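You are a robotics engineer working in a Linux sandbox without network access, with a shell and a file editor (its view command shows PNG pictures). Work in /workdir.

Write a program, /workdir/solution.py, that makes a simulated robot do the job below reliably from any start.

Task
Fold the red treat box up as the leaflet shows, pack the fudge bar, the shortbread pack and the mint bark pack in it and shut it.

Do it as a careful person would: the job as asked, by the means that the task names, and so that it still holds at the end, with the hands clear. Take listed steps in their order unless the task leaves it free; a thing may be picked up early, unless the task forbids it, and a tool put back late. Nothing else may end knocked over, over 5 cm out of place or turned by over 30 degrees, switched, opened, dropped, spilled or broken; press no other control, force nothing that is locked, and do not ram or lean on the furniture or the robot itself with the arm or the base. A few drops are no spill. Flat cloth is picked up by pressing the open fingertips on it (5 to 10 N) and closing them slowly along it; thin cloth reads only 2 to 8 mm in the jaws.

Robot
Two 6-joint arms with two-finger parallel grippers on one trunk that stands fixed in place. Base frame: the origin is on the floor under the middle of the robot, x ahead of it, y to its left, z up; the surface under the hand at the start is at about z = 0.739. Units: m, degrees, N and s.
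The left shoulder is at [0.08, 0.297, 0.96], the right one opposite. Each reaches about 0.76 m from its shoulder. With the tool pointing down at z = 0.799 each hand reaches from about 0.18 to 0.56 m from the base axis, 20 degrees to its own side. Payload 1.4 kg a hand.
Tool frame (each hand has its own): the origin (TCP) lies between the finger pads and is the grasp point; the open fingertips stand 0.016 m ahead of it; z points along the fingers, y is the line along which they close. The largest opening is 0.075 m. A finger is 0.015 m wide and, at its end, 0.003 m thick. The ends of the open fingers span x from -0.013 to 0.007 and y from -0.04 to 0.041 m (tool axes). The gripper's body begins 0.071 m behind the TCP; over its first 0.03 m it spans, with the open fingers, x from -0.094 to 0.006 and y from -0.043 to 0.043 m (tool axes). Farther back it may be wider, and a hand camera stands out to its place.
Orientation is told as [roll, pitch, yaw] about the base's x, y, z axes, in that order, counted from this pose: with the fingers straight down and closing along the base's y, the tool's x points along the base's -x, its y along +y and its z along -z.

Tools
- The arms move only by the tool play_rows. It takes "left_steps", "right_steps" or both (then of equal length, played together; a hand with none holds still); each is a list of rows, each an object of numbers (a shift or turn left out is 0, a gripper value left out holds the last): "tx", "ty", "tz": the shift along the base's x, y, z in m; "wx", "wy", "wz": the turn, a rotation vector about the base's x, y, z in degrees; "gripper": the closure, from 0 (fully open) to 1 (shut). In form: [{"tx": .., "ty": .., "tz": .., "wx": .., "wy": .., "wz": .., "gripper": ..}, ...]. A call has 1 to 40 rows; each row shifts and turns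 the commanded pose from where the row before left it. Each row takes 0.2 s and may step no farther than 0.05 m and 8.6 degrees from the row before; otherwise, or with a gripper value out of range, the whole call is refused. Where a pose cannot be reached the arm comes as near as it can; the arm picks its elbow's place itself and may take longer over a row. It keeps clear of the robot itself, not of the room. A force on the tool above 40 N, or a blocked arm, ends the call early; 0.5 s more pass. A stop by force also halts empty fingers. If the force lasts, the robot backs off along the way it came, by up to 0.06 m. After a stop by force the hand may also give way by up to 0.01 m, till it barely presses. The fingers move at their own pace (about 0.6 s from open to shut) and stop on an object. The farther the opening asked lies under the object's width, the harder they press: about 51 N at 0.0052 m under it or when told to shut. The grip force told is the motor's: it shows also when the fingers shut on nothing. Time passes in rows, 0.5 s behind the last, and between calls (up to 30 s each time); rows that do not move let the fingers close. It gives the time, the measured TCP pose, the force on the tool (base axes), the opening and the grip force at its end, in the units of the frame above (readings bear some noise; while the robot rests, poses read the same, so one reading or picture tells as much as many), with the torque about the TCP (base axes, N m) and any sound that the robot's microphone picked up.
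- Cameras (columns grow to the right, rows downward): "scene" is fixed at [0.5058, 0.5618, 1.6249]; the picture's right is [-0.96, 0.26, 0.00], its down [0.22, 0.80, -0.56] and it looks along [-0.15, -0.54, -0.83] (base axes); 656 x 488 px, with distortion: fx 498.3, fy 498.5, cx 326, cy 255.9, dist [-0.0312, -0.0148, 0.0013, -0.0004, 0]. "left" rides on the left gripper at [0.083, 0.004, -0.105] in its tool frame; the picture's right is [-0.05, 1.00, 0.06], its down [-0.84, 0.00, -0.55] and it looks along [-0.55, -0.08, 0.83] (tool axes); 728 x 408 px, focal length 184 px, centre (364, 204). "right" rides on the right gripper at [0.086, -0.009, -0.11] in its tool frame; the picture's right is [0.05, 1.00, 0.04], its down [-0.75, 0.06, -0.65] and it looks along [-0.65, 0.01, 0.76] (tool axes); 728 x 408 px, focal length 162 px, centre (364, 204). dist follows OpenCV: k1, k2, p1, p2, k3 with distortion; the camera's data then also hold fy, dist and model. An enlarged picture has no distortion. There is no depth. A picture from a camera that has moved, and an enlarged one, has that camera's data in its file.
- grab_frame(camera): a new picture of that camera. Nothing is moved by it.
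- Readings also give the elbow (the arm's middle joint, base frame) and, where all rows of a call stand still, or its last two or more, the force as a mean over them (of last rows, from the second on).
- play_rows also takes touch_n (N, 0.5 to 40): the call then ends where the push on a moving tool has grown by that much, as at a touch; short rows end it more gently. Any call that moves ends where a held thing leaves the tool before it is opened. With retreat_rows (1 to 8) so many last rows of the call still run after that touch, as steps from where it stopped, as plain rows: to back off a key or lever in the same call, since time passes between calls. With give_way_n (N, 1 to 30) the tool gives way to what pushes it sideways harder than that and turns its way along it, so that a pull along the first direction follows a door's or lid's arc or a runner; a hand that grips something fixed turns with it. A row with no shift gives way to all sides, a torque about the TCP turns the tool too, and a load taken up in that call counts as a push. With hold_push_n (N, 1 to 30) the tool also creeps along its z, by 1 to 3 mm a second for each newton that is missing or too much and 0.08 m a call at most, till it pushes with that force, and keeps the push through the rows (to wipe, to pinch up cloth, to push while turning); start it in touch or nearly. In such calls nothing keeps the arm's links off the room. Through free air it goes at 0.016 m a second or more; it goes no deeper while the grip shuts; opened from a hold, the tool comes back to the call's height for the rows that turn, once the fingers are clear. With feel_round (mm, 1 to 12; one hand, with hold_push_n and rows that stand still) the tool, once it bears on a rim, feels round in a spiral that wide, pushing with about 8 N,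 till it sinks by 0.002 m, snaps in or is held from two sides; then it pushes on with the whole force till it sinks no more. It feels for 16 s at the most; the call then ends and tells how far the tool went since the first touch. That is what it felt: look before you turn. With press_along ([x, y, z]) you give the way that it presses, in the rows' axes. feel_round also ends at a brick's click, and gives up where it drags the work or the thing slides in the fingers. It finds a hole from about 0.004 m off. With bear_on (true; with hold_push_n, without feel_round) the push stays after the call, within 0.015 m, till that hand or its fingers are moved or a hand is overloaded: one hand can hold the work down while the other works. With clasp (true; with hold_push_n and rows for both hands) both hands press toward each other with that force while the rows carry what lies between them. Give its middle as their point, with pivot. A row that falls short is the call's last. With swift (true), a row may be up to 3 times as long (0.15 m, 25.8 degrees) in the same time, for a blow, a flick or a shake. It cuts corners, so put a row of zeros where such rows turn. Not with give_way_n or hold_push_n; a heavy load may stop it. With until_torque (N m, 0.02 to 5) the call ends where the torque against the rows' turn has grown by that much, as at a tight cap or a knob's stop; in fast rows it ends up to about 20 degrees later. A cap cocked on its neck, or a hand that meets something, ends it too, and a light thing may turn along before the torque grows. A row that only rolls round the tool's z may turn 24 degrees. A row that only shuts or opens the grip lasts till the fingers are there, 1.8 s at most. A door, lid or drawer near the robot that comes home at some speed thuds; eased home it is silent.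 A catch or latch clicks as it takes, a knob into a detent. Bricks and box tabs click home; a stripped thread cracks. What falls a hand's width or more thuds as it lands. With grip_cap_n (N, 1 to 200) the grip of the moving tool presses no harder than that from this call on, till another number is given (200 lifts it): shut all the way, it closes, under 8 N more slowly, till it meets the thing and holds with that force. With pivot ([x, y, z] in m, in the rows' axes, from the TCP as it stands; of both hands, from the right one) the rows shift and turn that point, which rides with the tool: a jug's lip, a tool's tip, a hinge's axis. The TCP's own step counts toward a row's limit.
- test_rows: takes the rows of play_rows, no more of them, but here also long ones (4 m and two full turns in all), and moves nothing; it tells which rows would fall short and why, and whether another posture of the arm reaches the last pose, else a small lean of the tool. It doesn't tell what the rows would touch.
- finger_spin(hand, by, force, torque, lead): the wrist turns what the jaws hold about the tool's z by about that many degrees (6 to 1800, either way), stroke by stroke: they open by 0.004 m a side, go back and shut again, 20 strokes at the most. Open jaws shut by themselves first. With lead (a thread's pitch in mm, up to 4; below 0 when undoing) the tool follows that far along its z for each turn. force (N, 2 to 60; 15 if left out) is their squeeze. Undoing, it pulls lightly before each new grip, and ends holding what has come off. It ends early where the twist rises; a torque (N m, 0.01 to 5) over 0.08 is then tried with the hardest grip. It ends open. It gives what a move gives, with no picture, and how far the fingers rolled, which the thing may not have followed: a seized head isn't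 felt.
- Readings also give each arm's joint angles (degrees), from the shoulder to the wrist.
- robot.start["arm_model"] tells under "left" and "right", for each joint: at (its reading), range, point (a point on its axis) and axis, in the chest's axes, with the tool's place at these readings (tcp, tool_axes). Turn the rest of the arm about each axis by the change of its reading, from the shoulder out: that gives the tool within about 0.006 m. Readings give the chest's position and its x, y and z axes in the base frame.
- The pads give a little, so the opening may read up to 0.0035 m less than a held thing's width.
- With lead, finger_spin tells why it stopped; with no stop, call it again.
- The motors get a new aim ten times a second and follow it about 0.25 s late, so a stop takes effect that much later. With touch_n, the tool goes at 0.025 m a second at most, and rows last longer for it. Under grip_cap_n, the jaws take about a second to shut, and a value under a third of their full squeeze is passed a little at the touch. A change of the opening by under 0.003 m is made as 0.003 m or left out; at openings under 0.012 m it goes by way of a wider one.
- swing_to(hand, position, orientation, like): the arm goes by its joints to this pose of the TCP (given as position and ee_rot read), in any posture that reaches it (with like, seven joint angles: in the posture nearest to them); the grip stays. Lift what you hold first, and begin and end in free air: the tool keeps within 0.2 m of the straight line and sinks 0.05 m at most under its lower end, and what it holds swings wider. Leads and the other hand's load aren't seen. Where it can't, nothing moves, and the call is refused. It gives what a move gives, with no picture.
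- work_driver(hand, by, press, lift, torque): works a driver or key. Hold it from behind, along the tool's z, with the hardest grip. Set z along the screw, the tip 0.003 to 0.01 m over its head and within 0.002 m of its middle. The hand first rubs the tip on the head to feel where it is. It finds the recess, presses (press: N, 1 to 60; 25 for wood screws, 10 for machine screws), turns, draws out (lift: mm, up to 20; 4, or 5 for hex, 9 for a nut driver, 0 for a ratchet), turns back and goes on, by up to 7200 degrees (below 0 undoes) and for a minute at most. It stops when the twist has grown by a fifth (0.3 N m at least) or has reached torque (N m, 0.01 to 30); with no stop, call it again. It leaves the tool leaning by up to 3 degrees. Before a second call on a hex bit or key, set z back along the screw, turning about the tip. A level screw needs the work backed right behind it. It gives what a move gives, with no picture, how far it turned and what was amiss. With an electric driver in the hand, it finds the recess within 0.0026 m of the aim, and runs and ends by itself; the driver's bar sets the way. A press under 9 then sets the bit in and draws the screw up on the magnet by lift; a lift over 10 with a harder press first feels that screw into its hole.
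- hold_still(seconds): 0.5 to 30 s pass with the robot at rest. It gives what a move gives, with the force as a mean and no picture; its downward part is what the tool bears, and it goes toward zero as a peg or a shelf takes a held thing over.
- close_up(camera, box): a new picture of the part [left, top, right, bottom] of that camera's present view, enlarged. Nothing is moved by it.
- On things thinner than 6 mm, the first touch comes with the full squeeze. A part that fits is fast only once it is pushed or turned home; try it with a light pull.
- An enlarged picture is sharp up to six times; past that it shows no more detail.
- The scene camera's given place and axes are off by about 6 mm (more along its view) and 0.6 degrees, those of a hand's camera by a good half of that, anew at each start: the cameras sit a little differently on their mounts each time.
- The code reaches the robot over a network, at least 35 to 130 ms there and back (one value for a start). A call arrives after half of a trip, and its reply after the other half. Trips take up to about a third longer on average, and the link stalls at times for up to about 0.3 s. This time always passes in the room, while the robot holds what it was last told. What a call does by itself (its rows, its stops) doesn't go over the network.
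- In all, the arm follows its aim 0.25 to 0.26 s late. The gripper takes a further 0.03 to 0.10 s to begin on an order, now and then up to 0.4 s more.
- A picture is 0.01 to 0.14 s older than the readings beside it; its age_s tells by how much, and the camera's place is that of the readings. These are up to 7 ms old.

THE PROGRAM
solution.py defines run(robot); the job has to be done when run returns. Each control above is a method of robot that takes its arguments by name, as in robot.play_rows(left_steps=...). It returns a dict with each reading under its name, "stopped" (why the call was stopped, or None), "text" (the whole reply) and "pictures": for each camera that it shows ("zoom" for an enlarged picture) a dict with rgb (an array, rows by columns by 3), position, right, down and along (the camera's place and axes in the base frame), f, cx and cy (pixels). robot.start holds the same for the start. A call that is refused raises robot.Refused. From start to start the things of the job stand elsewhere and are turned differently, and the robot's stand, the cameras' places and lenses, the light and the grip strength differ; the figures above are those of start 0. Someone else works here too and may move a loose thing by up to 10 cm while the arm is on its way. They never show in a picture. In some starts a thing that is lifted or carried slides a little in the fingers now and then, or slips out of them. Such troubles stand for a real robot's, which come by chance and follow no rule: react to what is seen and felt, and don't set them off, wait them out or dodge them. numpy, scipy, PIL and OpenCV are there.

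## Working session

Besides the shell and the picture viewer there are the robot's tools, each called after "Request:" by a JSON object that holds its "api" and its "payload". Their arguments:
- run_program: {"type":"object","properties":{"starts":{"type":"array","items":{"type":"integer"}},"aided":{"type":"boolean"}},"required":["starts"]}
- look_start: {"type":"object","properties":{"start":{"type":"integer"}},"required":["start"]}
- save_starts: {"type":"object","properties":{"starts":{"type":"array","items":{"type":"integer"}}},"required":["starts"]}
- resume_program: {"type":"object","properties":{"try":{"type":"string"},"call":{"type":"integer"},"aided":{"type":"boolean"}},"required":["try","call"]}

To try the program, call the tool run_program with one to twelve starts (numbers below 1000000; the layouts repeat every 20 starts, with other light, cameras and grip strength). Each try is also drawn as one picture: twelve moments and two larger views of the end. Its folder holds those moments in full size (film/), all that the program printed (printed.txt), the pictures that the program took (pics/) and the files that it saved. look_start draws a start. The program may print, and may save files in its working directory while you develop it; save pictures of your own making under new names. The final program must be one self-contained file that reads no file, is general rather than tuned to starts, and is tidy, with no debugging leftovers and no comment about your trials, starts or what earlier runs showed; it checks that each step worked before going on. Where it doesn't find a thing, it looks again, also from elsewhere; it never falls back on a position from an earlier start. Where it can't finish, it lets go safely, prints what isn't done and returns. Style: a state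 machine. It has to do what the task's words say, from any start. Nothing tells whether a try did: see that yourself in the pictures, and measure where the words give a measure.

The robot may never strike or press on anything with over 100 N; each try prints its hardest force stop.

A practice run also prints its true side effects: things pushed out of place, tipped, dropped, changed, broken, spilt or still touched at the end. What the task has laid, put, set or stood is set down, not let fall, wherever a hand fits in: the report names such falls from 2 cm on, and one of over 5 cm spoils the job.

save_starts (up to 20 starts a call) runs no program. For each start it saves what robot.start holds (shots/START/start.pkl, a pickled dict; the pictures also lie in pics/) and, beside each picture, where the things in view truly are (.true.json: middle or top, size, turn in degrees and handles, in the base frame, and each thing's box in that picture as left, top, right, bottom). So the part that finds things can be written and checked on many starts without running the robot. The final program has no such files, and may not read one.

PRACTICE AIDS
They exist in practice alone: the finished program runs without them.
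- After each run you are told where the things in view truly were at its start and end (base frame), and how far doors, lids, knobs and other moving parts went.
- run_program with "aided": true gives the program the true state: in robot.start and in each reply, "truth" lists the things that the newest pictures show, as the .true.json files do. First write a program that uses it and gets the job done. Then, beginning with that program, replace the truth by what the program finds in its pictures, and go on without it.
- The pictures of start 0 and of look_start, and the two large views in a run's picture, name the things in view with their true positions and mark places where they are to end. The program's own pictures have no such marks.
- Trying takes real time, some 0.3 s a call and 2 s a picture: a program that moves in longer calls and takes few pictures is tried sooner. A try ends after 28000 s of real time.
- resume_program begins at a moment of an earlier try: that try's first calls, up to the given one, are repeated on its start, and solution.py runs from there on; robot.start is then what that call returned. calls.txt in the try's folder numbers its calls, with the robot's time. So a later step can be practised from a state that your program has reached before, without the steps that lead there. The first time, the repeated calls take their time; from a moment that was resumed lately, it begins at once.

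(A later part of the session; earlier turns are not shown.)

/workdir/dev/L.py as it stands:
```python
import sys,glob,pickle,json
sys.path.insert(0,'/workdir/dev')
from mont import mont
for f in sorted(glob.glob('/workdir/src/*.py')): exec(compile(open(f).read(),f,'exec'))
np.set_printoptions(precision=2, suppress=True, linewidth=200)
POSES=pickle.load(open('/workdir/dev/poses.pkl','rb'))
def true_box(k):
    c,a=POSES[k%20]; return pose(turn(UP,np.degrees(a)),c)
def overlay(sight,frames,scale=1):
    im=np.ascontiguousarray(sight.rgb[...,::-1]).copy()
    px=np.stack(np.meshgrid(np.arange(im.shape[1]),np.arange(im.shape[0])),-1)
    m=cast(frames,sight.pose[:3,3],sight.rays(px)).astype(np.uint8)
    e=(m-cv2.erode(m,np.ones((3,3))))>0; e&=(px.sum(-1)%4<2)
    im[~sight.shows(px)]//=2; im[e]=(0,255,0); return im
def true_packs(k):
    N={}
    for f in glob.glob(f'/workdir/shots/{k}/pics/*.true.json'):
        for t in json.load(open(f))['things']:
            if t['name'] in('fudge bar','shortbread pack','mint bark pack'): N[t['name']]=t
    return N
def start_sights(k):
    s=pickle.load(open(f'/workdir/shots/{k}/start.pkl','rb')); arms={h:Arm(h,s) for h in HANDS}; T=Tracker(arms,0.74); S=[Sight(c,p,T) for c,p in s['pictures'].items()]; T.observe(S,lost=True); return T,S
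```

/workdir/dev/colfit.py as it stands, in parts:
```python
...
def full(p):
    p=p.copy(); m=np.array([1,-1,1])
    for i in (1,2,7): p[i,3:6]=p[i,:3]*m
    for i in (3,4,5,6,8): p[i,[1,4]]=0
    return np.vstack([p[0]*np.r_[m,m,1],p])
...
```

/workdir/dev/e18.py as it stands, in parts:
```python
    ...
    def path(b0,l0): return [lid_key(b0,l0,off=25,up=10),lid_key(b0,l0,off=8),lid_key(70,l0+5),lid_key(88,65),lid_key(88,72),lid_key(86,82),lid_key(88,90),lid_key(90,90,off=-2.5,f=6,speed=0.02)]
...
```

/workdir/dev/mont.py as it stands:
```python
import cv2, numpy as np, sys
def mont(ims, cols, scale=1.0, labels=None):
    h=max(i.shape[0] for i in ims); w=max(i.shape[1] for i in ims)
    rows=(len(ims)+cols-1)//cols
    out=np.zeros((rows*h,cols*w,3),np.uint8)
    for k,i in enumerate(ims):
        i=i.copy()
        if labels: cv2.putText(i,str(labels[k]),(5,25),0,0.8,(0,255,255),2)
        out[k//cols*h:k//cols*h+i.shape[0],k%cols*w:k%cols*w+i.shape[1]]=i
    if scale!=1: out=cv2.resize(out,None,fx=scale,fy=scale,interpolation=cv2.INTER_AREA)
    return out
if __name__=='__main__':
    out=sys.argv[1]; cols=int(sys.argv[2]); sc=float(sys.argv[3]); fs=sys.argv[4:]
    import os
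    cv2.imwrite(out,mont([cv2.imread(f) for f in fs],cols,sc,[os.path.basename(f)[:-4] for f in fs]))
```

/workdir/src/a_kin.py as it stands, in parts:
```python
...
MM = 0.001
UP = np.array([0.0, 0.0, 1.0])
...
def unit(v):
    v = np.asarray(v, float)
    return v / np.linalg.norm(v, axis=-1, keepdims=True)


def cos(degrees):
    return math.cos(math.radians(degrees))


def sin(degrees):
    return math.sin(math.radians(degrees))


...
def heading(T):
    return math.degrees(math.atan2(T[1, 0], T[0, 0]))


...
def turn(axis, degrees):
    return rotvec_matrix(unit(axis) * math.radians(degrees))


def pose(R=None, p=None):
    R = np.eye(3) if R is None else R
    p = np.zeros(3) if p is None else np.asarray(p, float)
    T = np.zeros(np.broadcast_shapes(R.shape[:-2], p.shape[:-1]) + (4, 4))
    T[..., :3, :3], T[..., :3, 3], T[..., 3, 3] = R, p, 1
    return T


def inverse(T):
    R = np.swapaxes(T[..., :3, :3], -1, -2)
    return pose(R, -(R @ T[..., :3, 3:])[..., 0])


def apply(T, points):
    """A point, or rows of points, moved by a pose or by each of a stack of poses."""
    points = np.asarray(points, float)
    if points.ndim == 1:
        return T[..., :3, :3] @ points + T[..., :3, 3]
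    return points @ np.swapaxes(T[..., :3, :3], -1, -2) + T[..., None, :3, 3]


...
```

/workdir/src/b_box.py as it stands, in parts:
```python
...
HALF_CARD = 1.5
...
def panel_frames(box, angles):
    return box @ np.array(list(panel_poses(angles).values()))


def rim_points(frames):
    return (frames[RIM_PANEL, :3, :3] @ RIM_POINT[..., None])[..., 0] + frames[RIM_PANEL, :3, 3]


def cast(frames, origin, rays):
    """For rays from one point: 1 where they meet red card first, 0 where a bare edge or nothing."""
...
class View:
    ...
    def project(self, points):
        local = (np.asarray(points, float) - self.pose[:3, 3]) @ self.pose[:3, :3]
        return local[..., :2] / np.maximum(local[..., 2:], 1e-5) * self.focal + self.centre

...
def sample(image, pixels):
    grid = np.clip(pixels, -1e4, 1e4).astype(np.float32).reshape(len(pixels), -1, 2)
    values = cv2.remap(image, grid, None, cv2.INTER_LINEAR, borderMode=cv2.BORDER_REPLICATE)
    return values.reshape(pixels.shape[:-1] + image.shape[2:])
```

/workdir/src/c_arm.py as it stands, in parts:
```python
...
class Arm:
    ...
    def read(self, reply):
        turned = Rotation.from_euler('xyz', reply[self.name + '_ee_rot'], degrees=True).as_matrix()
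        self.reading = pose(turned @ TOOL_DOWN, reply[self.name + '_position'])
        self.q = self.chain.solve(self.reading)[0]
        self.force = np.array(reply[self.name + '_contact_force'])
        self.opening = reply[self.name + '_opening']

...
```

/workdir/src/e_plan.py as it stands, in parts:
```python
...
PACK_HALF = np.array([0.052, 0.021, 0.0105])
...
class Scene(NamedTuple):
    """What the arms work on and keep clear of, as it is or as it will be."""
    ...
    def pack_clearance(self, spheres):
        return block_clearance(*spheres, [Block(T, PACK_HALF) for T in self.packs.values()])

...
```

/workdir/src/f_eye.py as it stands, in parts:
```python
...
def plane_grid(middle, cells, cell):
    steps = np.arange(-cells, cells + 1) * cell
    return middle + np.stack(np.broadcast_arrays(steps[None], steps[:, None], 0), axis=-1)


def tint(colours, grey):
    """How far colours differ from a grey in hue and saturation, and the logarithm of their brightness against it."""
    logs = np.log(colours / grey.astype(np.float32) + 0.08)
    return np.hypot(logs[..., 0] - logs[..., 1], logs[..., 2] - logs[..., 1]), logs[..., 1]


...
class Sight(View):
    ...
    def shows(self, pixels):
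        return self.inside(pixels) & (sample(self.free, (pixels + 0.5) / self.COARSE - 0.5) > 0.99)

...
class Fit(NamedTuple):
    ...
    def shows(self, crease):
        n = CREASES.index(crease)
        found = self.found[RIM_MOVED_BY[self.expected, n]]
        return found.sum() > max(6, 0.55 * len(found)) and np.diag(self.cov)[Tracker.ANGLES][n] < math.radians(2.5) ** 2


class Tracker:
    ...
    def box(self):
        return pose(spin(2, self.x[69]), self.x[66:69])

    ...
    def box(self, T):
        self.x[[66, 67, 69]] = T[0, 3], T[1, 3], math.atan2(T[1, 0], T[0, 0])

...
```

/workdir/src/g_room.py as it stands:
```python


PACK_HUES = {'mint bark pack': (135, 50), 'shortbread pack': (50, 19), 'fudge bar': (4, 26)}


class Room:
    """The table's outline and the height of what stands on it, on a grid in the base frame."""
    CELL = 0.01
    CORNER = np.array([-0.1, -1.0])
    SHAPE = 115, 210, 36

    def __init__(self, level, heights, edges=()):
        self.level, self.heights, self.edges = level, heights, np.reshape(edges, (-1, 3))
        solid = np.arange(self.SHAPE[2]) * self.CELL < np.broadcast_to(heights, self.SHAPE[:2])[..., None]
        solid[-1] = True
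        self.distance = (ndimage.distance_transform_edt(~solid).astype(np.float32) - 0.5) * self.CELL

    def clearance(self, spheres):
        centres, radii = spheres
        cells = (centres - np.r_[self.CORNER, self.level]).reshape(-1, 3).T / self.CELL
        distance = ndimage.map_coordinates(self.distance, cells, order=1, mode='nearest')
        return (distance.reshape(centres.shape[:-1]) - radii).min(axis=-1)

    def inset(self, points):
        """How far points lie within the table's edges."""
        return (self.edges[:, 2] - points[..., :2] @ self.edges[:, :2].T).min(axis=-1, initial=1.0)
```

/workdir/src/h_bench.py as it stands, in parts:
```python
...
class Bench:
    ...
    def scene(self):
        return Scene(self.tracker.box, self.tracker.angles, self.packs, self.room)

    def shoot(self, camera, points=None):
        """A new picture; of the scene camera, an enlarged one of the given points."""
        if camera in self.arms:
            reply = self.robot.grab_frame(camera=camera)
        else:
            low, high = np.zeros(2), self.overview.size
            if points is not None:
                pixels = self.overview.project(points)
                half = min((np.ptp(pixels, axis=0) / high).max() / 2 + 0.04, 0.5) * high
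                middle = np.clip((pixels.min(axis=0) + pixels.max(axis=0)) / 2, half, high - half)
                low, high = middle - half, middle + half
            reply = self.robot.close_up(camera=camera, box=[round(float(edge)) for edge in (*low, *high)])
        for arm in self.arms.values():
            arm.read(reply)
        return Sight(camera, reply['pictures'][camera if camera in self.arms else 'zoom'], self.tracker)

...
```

Request:
{"api": "run_program", "payload": {"starts": [2,3,8,9,30,36]}}

```text
start 2: the program crashed; ended at 10 s after 5 calls; force stops 0; side effects: none; picture: runs/074_start2/film.png
truly, at the start (base frame, m): red treat box middle [0.376, 0.206, 0.74], turned 174.0 degrees; fudge bar middle [0.338, 0.698, 0.749], turned -114.0 degrees; red treat box inside top [0.375, 0.204, 0.742], turned 174.0 degrees; shortbread pack middle [0.401, 0.523, 0.748], turned -37.0 degrees; mint bark pack middle [0.435, -0.249, 0.748], turned 144.0 degrees; red treat box right lid wing middle [0.251, -0.013, 0.74], turned to 0.0 degrees (shut 90.0, open 0.0); red treat box lid middle [0.352, -0.02, 0.74], turned to 0.0 degrees (shut 90.0, open 0.0); red treat box right back ear middle [0.253, 0.103, 0.74], turned to 0.0 degrees (shut 90.0, open 0.0); red treat box back wall middle [0.364, 0.09, 0.74], turned to -0.0 degrees (shut 90.0, open 0.0); red treat box right front ear middle [0.277, 0.334, 0.74], turned to -0.0 degrees (shut 90.0, open 0.0); red treat box lid flap middle [0.341, -0.126, 0.74], turned to 0.0 degrees (shut 90.0, open 0.0); red treat box wall top middle [0.391, 0.349, 0.74], turned to -0.0 degrees (shut 90.0, open 0.0); red treat box front wall middle [0.388, 0.322, 0.74], turned to -0.0 degrees (shut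 90.0, open 0.0); red treat box left lid wing middle [0.452, -0.034, 0.74], turned to 0.0 degrees (shut 90.0, open 0.0); red treat box inner wall middle [0.394, 0.377, 0.74], turned to 0.0 degrees (shut 90.0, open 0.0); red treat box right side middle [0.265, 0.218, 0.74], turned to 0.0 degrees (shut 90.0, open 0.0)
truly, at the end (base frame, m): red treat box middle [0.376, 0.206, 0.74], turned 174.0 degrees; fudge bar middle [0.338, 0.698, 0.749], turned -114.0 degrees; red treat box inside top [0.375, 0.204, 0.742], turned 174.0 degrees; shortbread pack middle [0.401, 0.523, 0.748], turned -37.0 degrees; mint bark pack middle [0.435, -0.249, 0.748], turned 144.0 degrees; flour canister middle [0.133, 0.689, 0.8], turned -11.0 degrees; red treat box right front ear middle [0.277, 0.334, 0.74], turned to -0.0 degrees (shut 90.0, open 0.0); red treat box inner wall middle [0.394, 0.377, 0.74], turned to 0.0 degrees (shut 90.0, open 0.0); red treat box wall top middle [0.391, 0.349, 0.74], turned to -0.0 degrees (shut 90.0, open 0.0); red treat box front wall middle [0.388, 0.322, 0.74], turned to -0.0 degrees (shut 90.0, open 0.0)
truly, parts that move: red treat box right lid wing turns from 90 (shut) to 0 (open) degrees: 0 at the start, 0 to 0 on the way, 0 at the end; red treat box lid turns from 90 (shut) to 0 (open) degrees: 0 at the start, 0 to 0 on the way, 0 at the end; red treat box right back ear turns from 90 (shut) to 0 (open) degrees: 0 at the start, 0 to 0 on the way, 0 at the end; red treat box back wall turns from 90 (shut) to 0 (open) degrees: -0 at the start, -0 to -0 on the way, -0 at the end; red treat box right front ear turns from 90 (shut) to 0 (open) degrees: -0 at the start, -0 to -0 on the way, -0 at the end; red treat box lid flap turns from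 90 (shut) to 0 (open) degrees: 0 at the start, 0 to 0 on the way, 0 at the end; red treat box wall top turns from 90 (shut) to 0 (open) degrees: -0 at the start, -0 to -0 on the way, -0 at the end; red treat box front wall turns from 90 (shut) to 0 (open) degrees: -0 at the start, -0 to -0 on the way, -0 at the end
Traceback (most recent call last):
  File "solution.py", line 1203, in run
    S=[b.shoot(c) for c in ('scene',)+HANDS]; keep(S,T.observe(S))
       ~~~~~~~^^^
  File "solution.py", line 1176, in shoot
    arm.read(reply)
    ~~~~~~~~^^^^^^^
  File "solution.py", line 372, in read
    turned = Rotation.from_euler('xyz', reply[self.name + '_ee_rot'], degrees=True).as_matrix()
                                        ~~~~~^^^^^^^^^^^^^^^^^^^^^^^
KeyError: 'left_ee_rot'

start 3: the program crashed; ended at 9 s after 5 calls; force stops 0; side effects: none; picture: runs/074_start3/film.png
truly, at the start (base frame, m): red treat box middle [0.46, 0.337, 0.745], turned 158.0 degrees; fudge bar middle [0.641, -0.07, 0.754], turned -170.0 degrees; red treat box inside top [0.459, 0.335, 0.746], turned 158.0 degrees; shortbread pack middle [0.577, 0.656, 0.753], turned 27.0 degrees; mint bark pack middle [0.356, 0.597, 0.753], turned 179.0 degrees; red treat box lid flap middle [0.337, 0.026, 0.745], turned to 0.0 degrees (shut 90.0, open 0.0); red treat box right back ear middle [0.314, 0.27, 0.745], turned to 0.0 degrees (shut 90.0, open 0.0); red treat box right side middle [0.357, 0.378, 0.745], turned to 0.0 degrees (shut 90.0, open 0.0); red treat box right lid wing middle [0.281, 0.16, 0.745], turned to 0.0 degrees (shut 90.0, open 0.0); red treat box lid middle [0.376, 0.125, 0.745], turned to 0.0 degrees (shut 90.0, open 0.0); red treat box back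 wall middle [0.417, 0.229, 0.745], turned to -0.0 degrees (shut 90.0, open 0.0); red treat box right front ear middle [0.4, 0.487, 0.745], turned to -0.0 degrees (shut 90.0, open 0.0); red treat box left lid wing middle [0.469, 0.085, 0.745], turned to 0.0 degrees (shut 90.0, open 0.0); red treat box front wall middle [0.503, 0.445, 0.745], turned to -0.0 degrees (shut 90.0, open 0.0); red treat box wall top middle [0.513, 0.471, 0.745], turned to -0.0 degrees (shut 90.0, open 0.0); red treat box left back ear middle [0.52, 0.188, 0.745], turned to 0.0 degrees (shut 90.0, open 0.0)
truly, at the end (base frame, m): red treat box middle [0.46, 0.337, 0.745], turned 158.0 degrees; fudge bar middle [0.641, -0.07, 0.754], turned -170.0 degrees; red treat box inside top [0.459, 0.335, 0.746], turned 158.0 degrees; shortbread pack middle [0.577, 0.656, 0.753], turned 27.0 degrees; mint bark pack middle [0.356, 0.597, 0.753], turned 179.0 degrees; red treat box right front ear middle [0.4, 0.487, 0.745], turned to -0.0 degrees (shut 90.0, open 0.0); red treat box right side middle [0.357, 0.378, 0.745], turned to 0.0 degrees (shut 90.0, open 0.0); red treat box front wall middle [0.503, 0.445, 0.745], turned to -0.0 degrees (shut 90.0, open 0.0); red treat box right back ear middle [0.314, 0.27, 0.745], turned to 0.0 degrees (shut 90.0, open 0.0); red treat box wall top middle [0.513, 0.471, 0.745], turned to -0.0 degrees (shut 90.0, open 0.0); red treat box inner wall middle [0.523, 0.496, 0.745], turned to 0.0 degrees (shut 90.0, open 0.0)
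truly, parts that move: red treat box lid flap turns from 90 (shut) to 0 (open) degrees: 0 at the start, 0 to 0 on the way, 0 at the end; red treat box right back ear turns from 90 (shut) to 0 (open) degrees: 0 at the start, 0 to 0 on the way, 0 at the end; red treat box right side turns from 90 (shut) to 0 (open) degrees: 0 at the start, 0 to 0 on the way, 0 at the end; red treat box right lid wing turns from 90 (shut) to 0 (open) degrees: 0 at the start, 0 to 0 on the way, 0 at the end; red treat box lid turns from 90 (shut) to 0 (open) degrees: 0 at the start, 0 to 0 on the way, 0 at the end; red treat box back wall turns from 90 (shut) to 0 (open) degrees: -0 at the start, -0 to -0 on the way, -0 at the end; red treat box right front ear turns from 90 (shut) to 0 (open) degrees: -0 at the start, -0 to -0 on the way, -0 at the end; red treat box left lid wing turns from 90 (shut) to 0 (open) degrees: 0 at the start, 0 to 0 on the way, 0 at the end
Traceback (most recent call last):
  File "solution.py", line 1203, in run
    S=[b.shoot(c) for c in ('scene',)+HANDS]; keep(S,T.observe(S))
       ~~~~~~~^^^
  File "solution.py", line 1176, in shoot
    arm.read(reply)
    ~~~~~~~~^^^^^^^
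  File "solution.py", line 372, in read
    turned = Rotation.from_euler('xyz', reply[self.name + '_ee_rot'], degrees=True).as_matrix()
                                        ~~~~~^^^^^^^^^^^^^^^^^^^^^^^
KeyError: 'left_ee_rot'

start 8: the program crashed; ended at 9 s after 5 calls; force stops 0; side effects: none; picture: runs/074_start8/film.png
truly, at the start (base frame, m): red treat box middle [0.336, 0.338, 0.749], turned 1.0 degrees; fudge bar middle [0.088, 0.683, 0.758], turned -60.0 degrees; red treat box inside top [0.336, 0.34, 0.751], turned 1.0 degrees; shortbread pack middle [0.704, -0.086, 0.758], turned 37.0 degrees; mint bark pack middle [0.372, 0.757, 0.758], turned 93.0 degrees; red treat box left lid wing middle [0.233, 0.568, 0.749], turned to 0.0 degrees (shut 90.0, open 0.0); red treat box lid flap middle [0.333, 0.672, 0.749], turned to 0.0 degrees (shut 90.0, open 0.0); red treat box lid middle [0.334, 0.566, 0.749], turned to 0.0 degrees (shut 90.0, open 0.0); red treat box left back ear middle [0.224, 0.453, 0.749], turned to 0.0 degrees (shut 90.0, open 0.0); red treat box inner wall middle [0.338, 0.167, 0.749], turned to 0.0 degrees (shut 90.0, open 0.0); red treat box wall top middle [0.337, 0.194, 0.749], turned to -0.0 degrees (shut 90.0, open 0.0); red treat box back wall middle [0.335, 0.455, 0.749], turned to -0.0 degrees (shut 90.0, open 0.0); red treat box left front ear middle [0.226, 0.22, 0.749], turned to -0.0 degrees (shut 90.0, open 0.0); red treat box front wall middle [0.337, 0.222, 0.749], turned to -0.0 degrees (shut 90.0, open 0.0); red treat box right lid wing middle [0.435, 0.57, 0.749], turned to 0.0 degrees (shut 90.0, open 0.0); red treat box left side middle [0.225, 0.337, 0.749], turned to 0.0 degrees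 (shut 90.0, open 0.0)
truly, at the end (base frame, m): red treat box middle [0.336, 0.338, 0.749], turned 1.0 degrees; fudge bar middle [0.088, 0.683, 0.758], turned -60.0 degrees; red treat box inside top [0.336, 0.34, 0.751], turned 1.0 degrees; shortbread pack middle [0.704, -0.086, 0.758], turned 37.0 degrees; mint bark pack middle [0.372, 0.757, 0.758], turned 93.0 degrees; red treat box left lid wing middle [0.233, 0.568, 0.749], turned to 0.0 degrees (shut 90.0, open 0.0); red treat box left back ear middle [0.224, 0.453, 0.749], turned to 0.0 degrees (shut 90.0, open 0.0); red treat box lid middle [0.334, 0.566, 0.749], turned to 0.0 degrees (shut 90.0, open 0.0); red treat box lid flap middle [0.333, 0.672, 0.749], turned to 0.0 degrees (shut 90.0, open 0.0); red treat box back wall middle [0.335, 0.455, 0.749], turned to -0.0 degrees (shut 90.0, open 0.0); red treat box right lid wing middle [0.435, 0.57, 0.749], turned to 0.0 degrees (shut 90.0, open 0.0); red treat box left side middle [0.225, 0.337, 0.749], turned to 0.0 degrees (shut 90.0, open 0.0); red treat box right back ear middle [0.446, 0.455, 0.749], turned to 0.0 degrees (shut 90.0, open 0.0)
truly, parts that move: red treat box left lid wing turns from 90 (shut) to 0 (open) degrees: 0 at the start, 0 to 0 on the way, 0 at the end; red treat box lid flap turns from 90 (shut) to 0 (open) degrees: 0 at the start, 0 to 0 on the way, 0 at the end; red treat box lid turns from 90 (shut) to 0 (open) degrees: 0 at the start, 0 to 0 on the way, 0 at the end; red treat box left back ear turns from 90 (shut) to 0 (open) degrees: 0 at the start, 0 to 0 on the way, 0 at the end; red treat box inner wall turns from 90 (shut) to 0 (open) degrees: 0 at the start, 0 to 0 on the way, 0 at the end; red treat box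 wall top turns from 90 (shut) to 0 (open) degrees: -0 at the start, -0 to -0 on the way, -0 at the end; red treat box back wall turns from 90 (shut) to 0 (open) degrees: -0 at the start, -0 to -0 on the way, -0 at the end; red treat box left front ear turns from 90 (shut) to 0 (open) degrees: -0 at the start, -0 to -0 on the way, -0 at the end
Traceback (most recent call last):
  File "solution.py", line 1203, in run
    S=[b.shoot(c) for c in ('scene',)+HANDS]; keep(S,T.observe(S))
       ~~~~~~~^^^
  File "solution.py", line 1176, in shoot
    arm.read(reply)
    ~~~~~~~~^^^^^^^
  File "solution.py", line 372, in read
    turned = Rotation.from_euler('xyz', reply[self.name + '_ee_rot'], degrees=True).as_matrix()
                                        ~~~~~^^^^^^^^^^^^^^^^^^^^^^^
KeyError: 'left_ee_rot'

start 9: the program crashed; ended at 10 s after 5 calls; force stops 0; side effects: none; picture: runs/074_start9/film.png
truly, at the start (base frame, m): red treat box middle [0.438, 0.17, 0.735], turned -140.0 degrees; fudge bar middle [0.628, 0.537, 0.743], turned -41.0 degrees; red treat box inside top [0.439, 0.169, 0.737], turned -140.0 degrees; shortbread pack middle [0.409, 0.458, 0.744], turned -118.0 degrees; mint bark pack middle [0.588, -0.237, 0.744], turned -121.0 degrees; red treat box right side middle [0.353, 0.099, 0.735], turned to 0.0 degrees (shut 90.0, open 0.0); red treat box right back ear middle [0.427, 0.01, 0.735], turned to 0.0 degrees (shut 90.0, open 0.0); red treat box inner wall middle [0.329, 0.302, 0.735], turned to 0.0 degrees (shut 90.0, open 0.0); red treat box wall top middle [0.346, 0.281, 0.735], turned to -0.0 degrees (shut 90.0, open 0.0); red treat box front wall middle [0.364, 0.26, 0.735], turned to -0.0 degrees (shut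 90.0, open 0.0); red treat box right front ear middle [0.278, 0.19, 0.735], turned to -0.0 degrees (shut 90.0, open 0.0); red treat box left front ear middle [0.449, 0.332, 0.735], turned to -0.0 degrees (shut 90.0, open 0.0); red treat box right lid wing middle [0.508, -0.072, 0.735], turned to 0.0 degrees (shut 90.0, open 0.0); red treat box back wall middle [0.513, 0.081, 0.735], turned to -0.0 degrees (shut 90.0, open 0.0); red treat box left side middle [0.524, 0.241, 0.735], turned to 0.0 degrees (shut 90.0, open 0.0); red treat box lid middle [0.584, -0.004, 0.735], turned to 0.0 degrees (shut 90.0, open 0.0)
truly, at the end (base frame, m): red treat box middle [0.438, 0.17, 0.735], turned -140.0 degrees; fudge bar middle [0.628, 0.537, 0.743], turned -41.0 degrees; red treat box inside top [0.439, 0.169, 0.737], turned -140.0 degrees; shortbread pack middle [0.409, 0.458, 0.744], turned -118.0 degrees; mint bark pack middle [0.588, -0.237, 0.744], turned -121.0 degrees; red treat box inner wall middle [0.329, 0.302, 0.735], turned to 0.0 degrees (shut 90.0, open 0.0); red treat box wall top middle [0.346, 0.281, 0.735], turned to -0.0 degrees (shut 90.0, open 0.0); red treat box left front ear middle [0.449, 0.332, 0.735], turned to -0.0 degrees (shut 90.0, open 0.0); red treat box front wall middle [0.364, 0.26, 0.735], turned to -0.0 degrees (shut 90.0, open 0.0)
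truly, parts that move: red treat box right side turns from 90 (shut) to 0 (open) degrees: 0 at the start, 0 to 0 on the way, 0 at the end; red treat box right back ear turns from 90 (shut) to 0 (open) degrees: 0 at the start, 0 to 0 on the way, 0 at the end; red treat box inner wall turns from 90 (shut) to 0 (open) degrees: 0 at the start, 0 to 0 on the way, 0 at the end; red treat box wall top turns from 90 (shut) to 0 (open) degrees: -0 at the start, -0 to -0 on the way, -0 at the end; red treat box front wall turns from 90 (shut) to 0 (open) degrees: -0 at the start, -0 to -0 on the way, -0 at the end; red treat box right front ear turns from 90 (shut) to 0 (open) degrees: -0 at the start, -0 to -0 on the way, -0 at the end; red treat box left front ear turns from 90 (shut) to 0 (open) degrees: -0 at the start, -0 to -0 on the way, -0 at the end; red treat box right lid wing turns from 90 (shut) to 0 (open) degrees: 0 at the start, 0 to 0 on the way, 0 at the end
Traceback (most recent call last):
  File "solution.py", line 1203, in run
    S=[b.shoot(c) for c in ('scene',)+HANDS]; keep(S,T.observe(S))
       ~~~~~~~^^^
  File "solution.py", line 1176, in shoot
    arm.read(reply)
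    ~~~~~~~~^^^^^^^
  File "solution.py", line 372, in read
    turned = Rotation.from_euler('xyz', reply[self.name + '_ee_rot'], degrees=True).as_matrix()
                                        ~~~~~^^^^^^^^^^^^^^^^^^^^^^^
KeyError: 'left_ee_rot'

start 30: the program crashed; ended at 10 s after 5 calls; force stops 0; side effects: none; picture: runs/074_start30/film.png
truly, at the start (base frame, m): red treat box middle [0.429, 0.049, 0.747], turned 150.0 degrees; fudge bar middle [0.408, 0.343, 0.756], turned -162.0 degrees; red treat box inside top [0.428, 0.047, 0.748], turned 150.0 degrees; shortbread pack middle [0.311, -0.4, 0.755], turned -109.0 degrees; mint bark pack middle [0.743, 0.368, 0.755], turned -44.0 degrees; red treat box right back ear middle [0.275, 0.003, 0.747], turned to 0.0 degrees (shut 90.0, open 0.0); red treat box right lid wing middle [0.227, -0.102, 0.747], turned to 0.0 degrees (shut 90.0, open 0.0); red treat box back wall middle [0.371, -0.053, 0.747], turned to -0.0 degrees (shut 90.0, open 0.0); red treat box right side middle [0.332, 0.103, 0.747], turned to 0.0 degrees (shut 90.0, open 0.0); red treat box lid middle [0.317, -0.149, 0.747], turned to 0.0 degrees (shut 90.0, open 0.0); red treat box right front ear middle [0.39, 0.206, 0.747], turned to -0.0 degrees (shut 90.0, open 0.0); red treat box lid flap middle [0.264, -0.242, 0.747], turned to 0.0 degrees (shut 90.0, open 0.0); red treat box left lid wing middle [0.403, -0.202, 0.747], turned to 0.0 degrees (shut 90.0, open 0.0); red treat box left back ear middle [0.468, -0.107, 0.747], turned to 0.0 degrees (shut 90.0, open 0.0); red treat box front wall middle [0.486, 0.15, 0.747], turned to -0.0 degrees (shut 90.0, open 0.0); red treat box wall top middle [0.5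, 0.174, 0.747], turned to -0.0 degrees (shut 90.0, open 0.0)
truly, at the end (base frame, m): red treat box middle [0.429, 0.049, 0.747], turned 150.0 degrees; fudge bar middle [0.408, 0.343, 0.756], turned -162.0 degrees; red treat box inside top [0.428, 0.047, 0.748], turned 150.0 degrees; shortbread pack middle [0.311, -0.4, 0.755], turned -109.0 degrees; mint bark pack middle [0.743, 0.368, 0.755], turned -44.0 degrees; spray bottle middle [0.291, -0.606, 0.88], turned -5.0 degrees; red treat box lid flap middle [0.264, -0.242, 0.747], turned to 0.0 degrees (shut 90.0, open 0.0)
truly, parts that move: red treat box right back ear turns from 90 (shut) to 0 (open) degrees: 0 at the start, 0 to 0 on the way, 0 at the end; red treat box right lid wing turns from 90 (shut) to 0 (open) degrees: 0 at the start, 0 to 0 on the way, 0 at the end; red treat box back wall turns from 90 (shut) to 0 (open) degrees: -0 at the start, -0 to -0 on the way, -0 at the end; red treat box right side turns from 90 (shut) to 0 (open) degrees: 0 at the start, 0 to 0 on the way, 0 at the end; red treat box lid turns from 90 (shut) to 0 (open) degrees: 0 at the start, 0 to 0 on the way, 0 at the end; red treat box right front ear turns from 90 (shut) to 0 (open) degrees: -0 at the start, -0 to -0 on the way, -0 at the end; red treat box lid flap turns from 90 (shut) to 0 (open) degrees: 0 at the start, 0 to 0 on the way, 0 at the end; red treat box left lid wing turns from 90 (shut) to 0 (open) degrees: 0 at the start, 0 to 0 on the way, 0 at the end
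Traceback (most recent call last):
  File "solution.py", line 1203, in run
    S=[b.shoot(c) for c in ('scene',)+HANDS]; keep(S,T.observe(S))
       ~~~~~~~^^^
  File "solution.py", line 1176, in shoot
    arm.read(reply)
    ~~~~~~~~^^^^^^^
  File "solution.py", line 372, in read
    turned = Rotation.from_euler('xyz', reply[self.name + '_ee_rot'], degrees=True).as_matrix()
                                        ~~~~~^^^^^^^^^^^^^^^^^^^^^^^
KeyError: 'left_ee_rot'

start 36: the program crashed; ended at 10 s after 5 calls; force stops 0; side effects: none; picture: runs/074_start36/film.png
truly, at the start (base frame, m): red treat box middle [0.444, 0.016, 0.741], turned 178.0 degrees; fudge bar middle [0.472, -0.37, 0.748], turned -177.0 degrees; red treat box inside top [0.444, 0.015, 0.742], turned 178.0 degrees; shortbread pack middle [0.457, 0.306, 0.749], turned 84.0 degrees; mint bark pack middle [0.377, 0.348, 0.749], turned -115.0 degrees; red treat box right back ear middle [0.33, -0.096, 0.741], turned to 0.0 degrees (shut 90.0, open 0.0); red treat box right front ear middle [0.336, 0.137, 0.741], turned to -0.0 degrees (shut 90.0, open 0.0); red treat box right lid wing middle [0.337, -0.211, 0.741], turned to 0.0 degrees (shut 90.0, open 0.0); red treat box back wall middle [0.441, -0.1, 0.741], turned to -0.0 degrees (shut 90.0, open 0.0); red treat box inner wall middle [0.449, 0.188, 0.741], turned to 0.0 degrees (shut 90.0, open 0.0); red treat box right side middle [0.333, 0.019, 0.741], turned to 0.0 degrees (shut 90.0, open 0.0); red treat box wall top middle [0.448, 0.16, 0.741], turned to -0.0 degrees (shut 90.0, open 0.0); red treat box front wall middle [0.447, 0.133, 0.741], turned to -0.0 degrees (shut 90.0, open 0.0); red treat box lid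 middle [0.438, -0.211, 0.741], turned to 0.0 degrees (shut 90.0, open 0.0); red treat box left back ear middle [0.552, -0.102, 0.741], turned to 0.0 degrees (shut 90.0, open 0.0); red treat box lid flap middle [0.435, -0.317, 0.741], turned to 0.0 degrees (shut 90.0, open 0.0)
truly, at the end (base frame, m): red treat box middle [0.444, 0.016, 0.741], turned 178.0 degrees; fudge bar middle [0.472, -0.37, 0.748], turned -177.0 degrees; red treat box inside top [0.444, 0.015, 0.742], turned 178.0 degrees; shortbread pack middle [0.457, 0.306, 0.749], turned 84.0 degrees; mint bark pack middle [0.377, 0.348, 0.749], turned -115.0 degrees; green cup middle [0.427, 0.508, 0.822], turned 109.0 degrees; red treat box lid flap middle [0.435, -0.317, 0.741], turned to 0.0 degrees (shut 90.0, open 0.0)
truly, parts that move: red treat box right back ear turns from 90 (shut) to 0 (open) degrees: 0 at the start, 0 to 0 on the way, 0 at the end; red treat box right front ear turns from 90 (shut) to 0 (open) degrees: -0 at the start, -0 to -0 on the way, -0 at the end; red treat box right lid wing turns from 90 (shut) to 0 (open) degrees: 0 at the start, 0 to 0 on the way, 0 at the end; red treat box back wall turns from 90 (shut) to 0 (open) degrees: -0 at the start, -0 to -0 on the way, -0 at the end; red treat box inner wall turns from 90 (shut) to 0 (open) degrees: 0 at the start, 0 to 0 on the way, 0 at the end; red treat box right side turns from 90 (shut) to 0 (open) degrees: 0 at the start, 0 to 0 on the way, 0 at the end; red treat box wall top turns from 90 (shut) to 0 (open) degrees: -0 at the start, -0 to -0 on the way, -0 at the end; red treat box front wall turns from 90 (shut) to 0 (open) degrees: -0 at the start, -0 to -0 on the way, -0 at the end
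Traceback (most recent call last):
  File "solution.py", line 1203, in run
    S=[b.shoot(c) for c in ('scene',)+HANDS]; keep(S,T.observe(S))
       ~~~~~~~^^^
  File "solution.py", line 1176, in shoot
    arm.read(reply)
    ~~~~~~~~^^^^^^^
  File "solution.py", line 372, in read
    turned = Rotation.from_euler('xyz', reply[self.name + '_ee_rot'], degrees=True).as_matrix()
                                        ~~~~~^^^^^^^^^^^^^^^^^^^^^^^
KeyError: 'left_ee_rot'
```

```bash
cd /workdir && python3 - <<'E'
s=open('src/h_bench.py').read()
s=s.replace("""        for arm in self.arms.values():
            arm.read(reply)
""","")
open('src/h_bench.py','w').write(s)
E
cat >> src/g_room.py <<'E'

    @classmethod
    def cells(cls, level):
        flat = np.moveaxis(np.indices(cls.SHAPE[:2]), 0, -1) * cls.CELL + cls.CORNER
        return np.dstack([flat, np.full(cls.SHAPE[:2], level)])


def best_run(values):
    """Start and end of the stretch with the greatest sum."""
    sums = np.r_[0, np.cumsum(values)]
    end = (sums - np.minimum.accumulate(sums)).argmax()
    return sums[:end + 1].argmin(), end


def table_edges(evidence):
    """The near, right and left edge of the rectangle that holds most of what looks like the table."""
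    best, edges = -np.inf, None
    deep, wide = np.arange(-30, 130) * Room.CELL, np.arange(-130, 130) * Room.CELL
    for angle in range(-45, 46):
        ahead, left = np.array([cos(angle), sin(angle)]), np.array([-sin(angle), cos(angle)])
        cells = (deep[:, None, None] * ahead + wide[:, None] * left - Room.CORNER) / Room.CELL
        turned = sample(np.pad(evidence, 1, constant_values=-0.1), cells[..., ::-1] + 1)
        first, last = 105, 155
        for _ in range(3):
            near, far = best_run(turned[:, first:last].sum(axis=1))
            first, last = best_run(turned[near:far].sum(axis=0))
        score = turned[near:far, first:last].sum() + np.maximum(turned[far:, first:last], 0).sum()
        if score > best:
            best, edges = score, [(*-ahead, -deep[near]), (*-left, -wide[first]), (*left, wide[last - 1])]
    return np.array(edges)


def map_room(sights, scene):
    """What never looks like the table from any side stands on it, and reaches up till the table shows behind it."""
    level = scene.box[2, 3] - HALF_CARD * MM
    ground = Room.cells(level)
    origin = ground.mean(axis=(0, 1)) + 20 * UP
    ours = cast(panel_frames(scene.box, scene.angles), origin, ground - origin) > 0
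    ours |= scene.pack_clearance((ground[..., None, :], 0)) < 0.012
    ours = ndimage.binary_dilation(ours, iterations=2)
    voxels = ground[:, :, None] + np.arange(0, 0.27, 0.02)[:, None] * UP
    shown, plain = np.zeros((2,) + voxels.shape[:3], np.float32)
    for sight in sights:
        off, bright = tint(cv2.GaussianBlur(sight.rgb.astype(np.float32), (0, 0), 1), sight.table)
        like_table = ((off < 0.13 - 0.1 * np.clip(bright, -1, 0)) & (bright < 0.5)).astype(np.float32)
        pixels = sight.project(voxels)
        steep = unit(sight.pose[:3, 3] - voxels)[..., 2] > 0.4
        shown += sight.shows(pixels) & steep
        plain += sight.shows(pixels) & steep & (sample(cv2.medianBlur(like_table, 5), pixels) > 0.9)
    evidence = np.where(ours | (shown[..., 0] == 0), -0.01, 2 * plain[..., 0] / np.maximum(shown[..., 0], 1) - 1.1)
    edges = table_edges(evidence.astype(np.float32))
    inset = edges[:, 2] - ground[..., :2] @ edges[:, :2].T
    solid = plain <= 0.2 * shown
    feet = ndimage.binary_opening(solid[..., 0] & (shown[..., 0] > 0) & ~ours & (inset.min(axis=-1) > 0.02), np.ones((3, 3)))
    heights = feet * (np.cumprod(solid, axis=-1).sum(axis=-1) + 1) * 0.02
    heights[(inset[..., 0] > 0) & (inset.min(axis=-1) < -0.03)] = 0.05
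    map_room.debug = evidence, feet  # DEV
    return Room(level, heights, edges)


def pack_templates(cell):
    """For each turn of a pack: how its wrapper's colour and its label's brightness are laid out."""
    turns, templates = np.arange(0, 180, 5), []
    grid = plane_grid(np.zeros(3), int(0.076 / cell), cell) / MM
    for angle in turns:
        along, aside = np.moveaxis(np.abs(grid @ turn(UP, angle)), -1, 0)[:2]
        label, core, top, near, far = (np.clip((np.minimum(a - along, b - aside)) * MM / cell + 0.5, 0, 1)
                                       for a, b in ((33, 11), (37, 13), (50, 20), (54, 24), (66, 36)))
        label, rim, round_about = (area / area.sum() for area in (label, top - core, far - near))
        templates.append(np.dstack([rim - 0.6 * label - 0.4 * round_about, 0.5 * (label - round_about)]).astype(np.float32))
    return turns, templates


def find_pack(name, sights, middle, reach, cell=0.003):
    """The pose of a pack that stands on a level near the middle, and how well it matches (up to about 1)."""
    turns, templates = pack_templates(cell)
    cells, border = int(reach / cell), len(templates[0]) // 2
    grid = plane_grid(middle + 2 * PACK_HALF * UP, cells + border, cell)
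    features, weights = np.zeros(grid.shape[:2] + (2,)), np.full(grid.shape[:2], 0.01)
    for sight in sights:
        pixels, way = sight.project(grid), sight.pose[:3, 3] - grid
        detail = np.minimum(sight.focal[0] * MM * way[..., 2] / (way * way).sum(axis=-1), 0.7)
        weight = sight.shows(pixels) * (detail * unit(way)[..., 2]) ** 2
        colours = sample(sight.rgb, pixels) / sight.table.astype(np.float32) + np.float32(0.04)
        hue, saturation, _ = cv2.split(cv2.cvtColor(colours, cv2.COLOR_RGB2HSV))
        off = np.abs((hue - PACK_HUES[name][0] + 180) % 360 - 180) / PACK_HUES[name][1]
        wrapper = np.clip(4 - 3.2 * off, 0, 1) * np.clip(saturation / 0.3 - 0.4, 0, 1)
        features += weight[..., None] * np.dstack([wrapper, np.log(np.clip(colours.min(axis=-1), 0.7, 2.0))])
        weights += weight
    features = (features / weights[..., None]).astype(np.float32)
    colour, label = (np.array([cv2.matchTemplate(features[..., n], template[..., n], cv2.TM_CCORR) for template in templates])
                     for n in (0, 1))
    scores = colour + np.minimum(label, colour)
    n, row, column = np.unravel_index(scores.argmax(), scores.shape)
    before, peak, after = scores[[n - 1, n, (n + 1) % len(turns)], row, column]
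    angle = turns[n] + 2.5 * (after - before) / max(2 * peak - before - after, 1e-6)
    return pose(turn(UP, angle), grid[row + border, column + border] - PACK_HALF * UP), float(peak)
E
cat > dev/v4.py <<'E'
import sys,time; sys.path.insert(0,'dev')
from L import *
ims=[]
def draw(room,sc):
    ev,feet=map_room.debug; im=np.dstack([np.clip(ev*100+110,0,255)]*3).astype(np.uint8); G=Room.cells(0)
    im[feet]=np.stack([0*room.heights,room.heights*800,0*room.heights+255],-1)[feet]; im[np.abs(room.inset(G))<0.006]=(0,255,0)
    for p in np.r_[rim_points(panel_frames(sc.box,sc.angles)),[apply(T,[d,0,0]) for T in sc.packs.values() for d in np.arange(-.05,.051,.01)]]:
        i,j=((p[:2]-Room.CORNER)/Room.CELL).round().astype(int); im[min(i,114),min(j,209)]=(255,0,0)
    return im[::-1,::-1]
if __name__=='__main__':
  for k in range(40):
    T,S=start_sights(k); o=[]; packs={}; t=time.time(); TP=true_packs(k)
    for n in PACK_HUES:
        M,sc=find_pack(n,S,apply(T.box,[0,.075,-.0015]),0.62,0.004); packs[n]=M
        if n in TP:
            R=T.box@inverse(true_box(k))@pose(turn(UP,TP[n]['yaw']),TP[n]['centre']); e=np.linalg.norm((M-R)[:2,3])*1000; da=(heading(M)-heading(R)+90)%180-90
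            o.append('%.2f'%sc+('(%.0fmm %.0f)'%(e,da) if e>9 or abs(da)>5 else ''))
        else: o.append('%.2f?'%sc)
    t1=time.time(); sc=Scene(T.box,T.angles,packs,None); room=map_room(S,sc); ims.append(draw(room,sc))
    print(k,'%.2f:'%max(f.share for f in T.fits),*o,end=' | ')
  print(t1-t,time.time()-t1); cv2.imwrite('dev/a.png',mont(ims,7,1,list(range(40))))
E
python3 dev/v4.py
```

```text
0 0.91: 0.73(13mm 0) 1.08 1.05 | 1 0.90: 0.86(10mm 0) 0.87 0.64 | 2 0.89: 0.60(18mm 1) 1.01 0.94 | 3 0.84: 0.85(10mm -0) 1.04 0.46 | 4 0.81: 0.80 0.95 1.08 | 5 0.86: 0.95 0.44 0.95 | 6 0.86: 0.73 0.87(10mm 0) 1.04 | 7 0.91: 0.70 1.05 0.97 | 8 0.82: 0.80 0.83 1.10 | 9 0.88: 0.82 1.03 0.47(10mm 1) | 10 0.88: 0.53 0.93 1.19 | 11 0.83: 0.63(12mm -1) 0.40 0.72 | 12 0.92: 0.53 0.52 1.16 | 13 0.89: 0.74(12mm -1) 0.84 0.58 | 14 0.90: 0.55 0.98 0.87 | 15 0.81: 0.41(14mm -1) 0.69 0.87 | 16 0.90: 0.65(11mm 2) 0.68 0.58(9mm -1) | 17 0.91: 0.61(13mm -1) 1.07 0.80 | 18 0.89: 0.91 0.80 0.51 | 19 0.88: 0.66 0.52(10mm 1) 1.10 | 20 0.87: 0.60(14mm -0) 0.74 0.83 | 21 0.85: 0.37(17mm -6) 0.81 0.71 | 22 0.88: 0.78 0.56(722mm 85) 0.61(11mm 1) | 23 0.81: 0.93 0.94(12mm 1) 1.03 | 24 0.86: 0.75 0.83(13mm -1) 1.06 | 25 0.82: 0.80 0.96 0.83 | 26 0.90: 0.87 1.08 0.95 | 27 0.80: 0.75 0.34(10mm -1) 1.19 | 28 0.88: 0.68 0.50 0.98 | 29 0.87: 0.81 1.04 0.58(12mm 0) | 30 0.86: 0.22(14mm -6) 0.91 1.13 | 31 0.75: 0.40(11mm 6) 0.74 0.80 | 32 0.86: 0.77(11mm -2) 0.52(10mm -0) 1.00 | 33 0.87: 0.69 0.51(14mm 1) 0.45(11mm -3) | 34 0.96: 0.78 0.74 0.78 | 35 0.87: 0.54(9mm -3) 0.33(940mm -74) 1.00 | 36 0.89: 0.83 1.03 0.80 | 37 0.86: 0.78 0.56(10mm 1) 0.72 | 38 0.91: 0.95 1.00 0.67 | 39 0.88: 0.70 0.42(10mm -8) 1.11 | 0.39247989654541016 0.26879024505615234
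```

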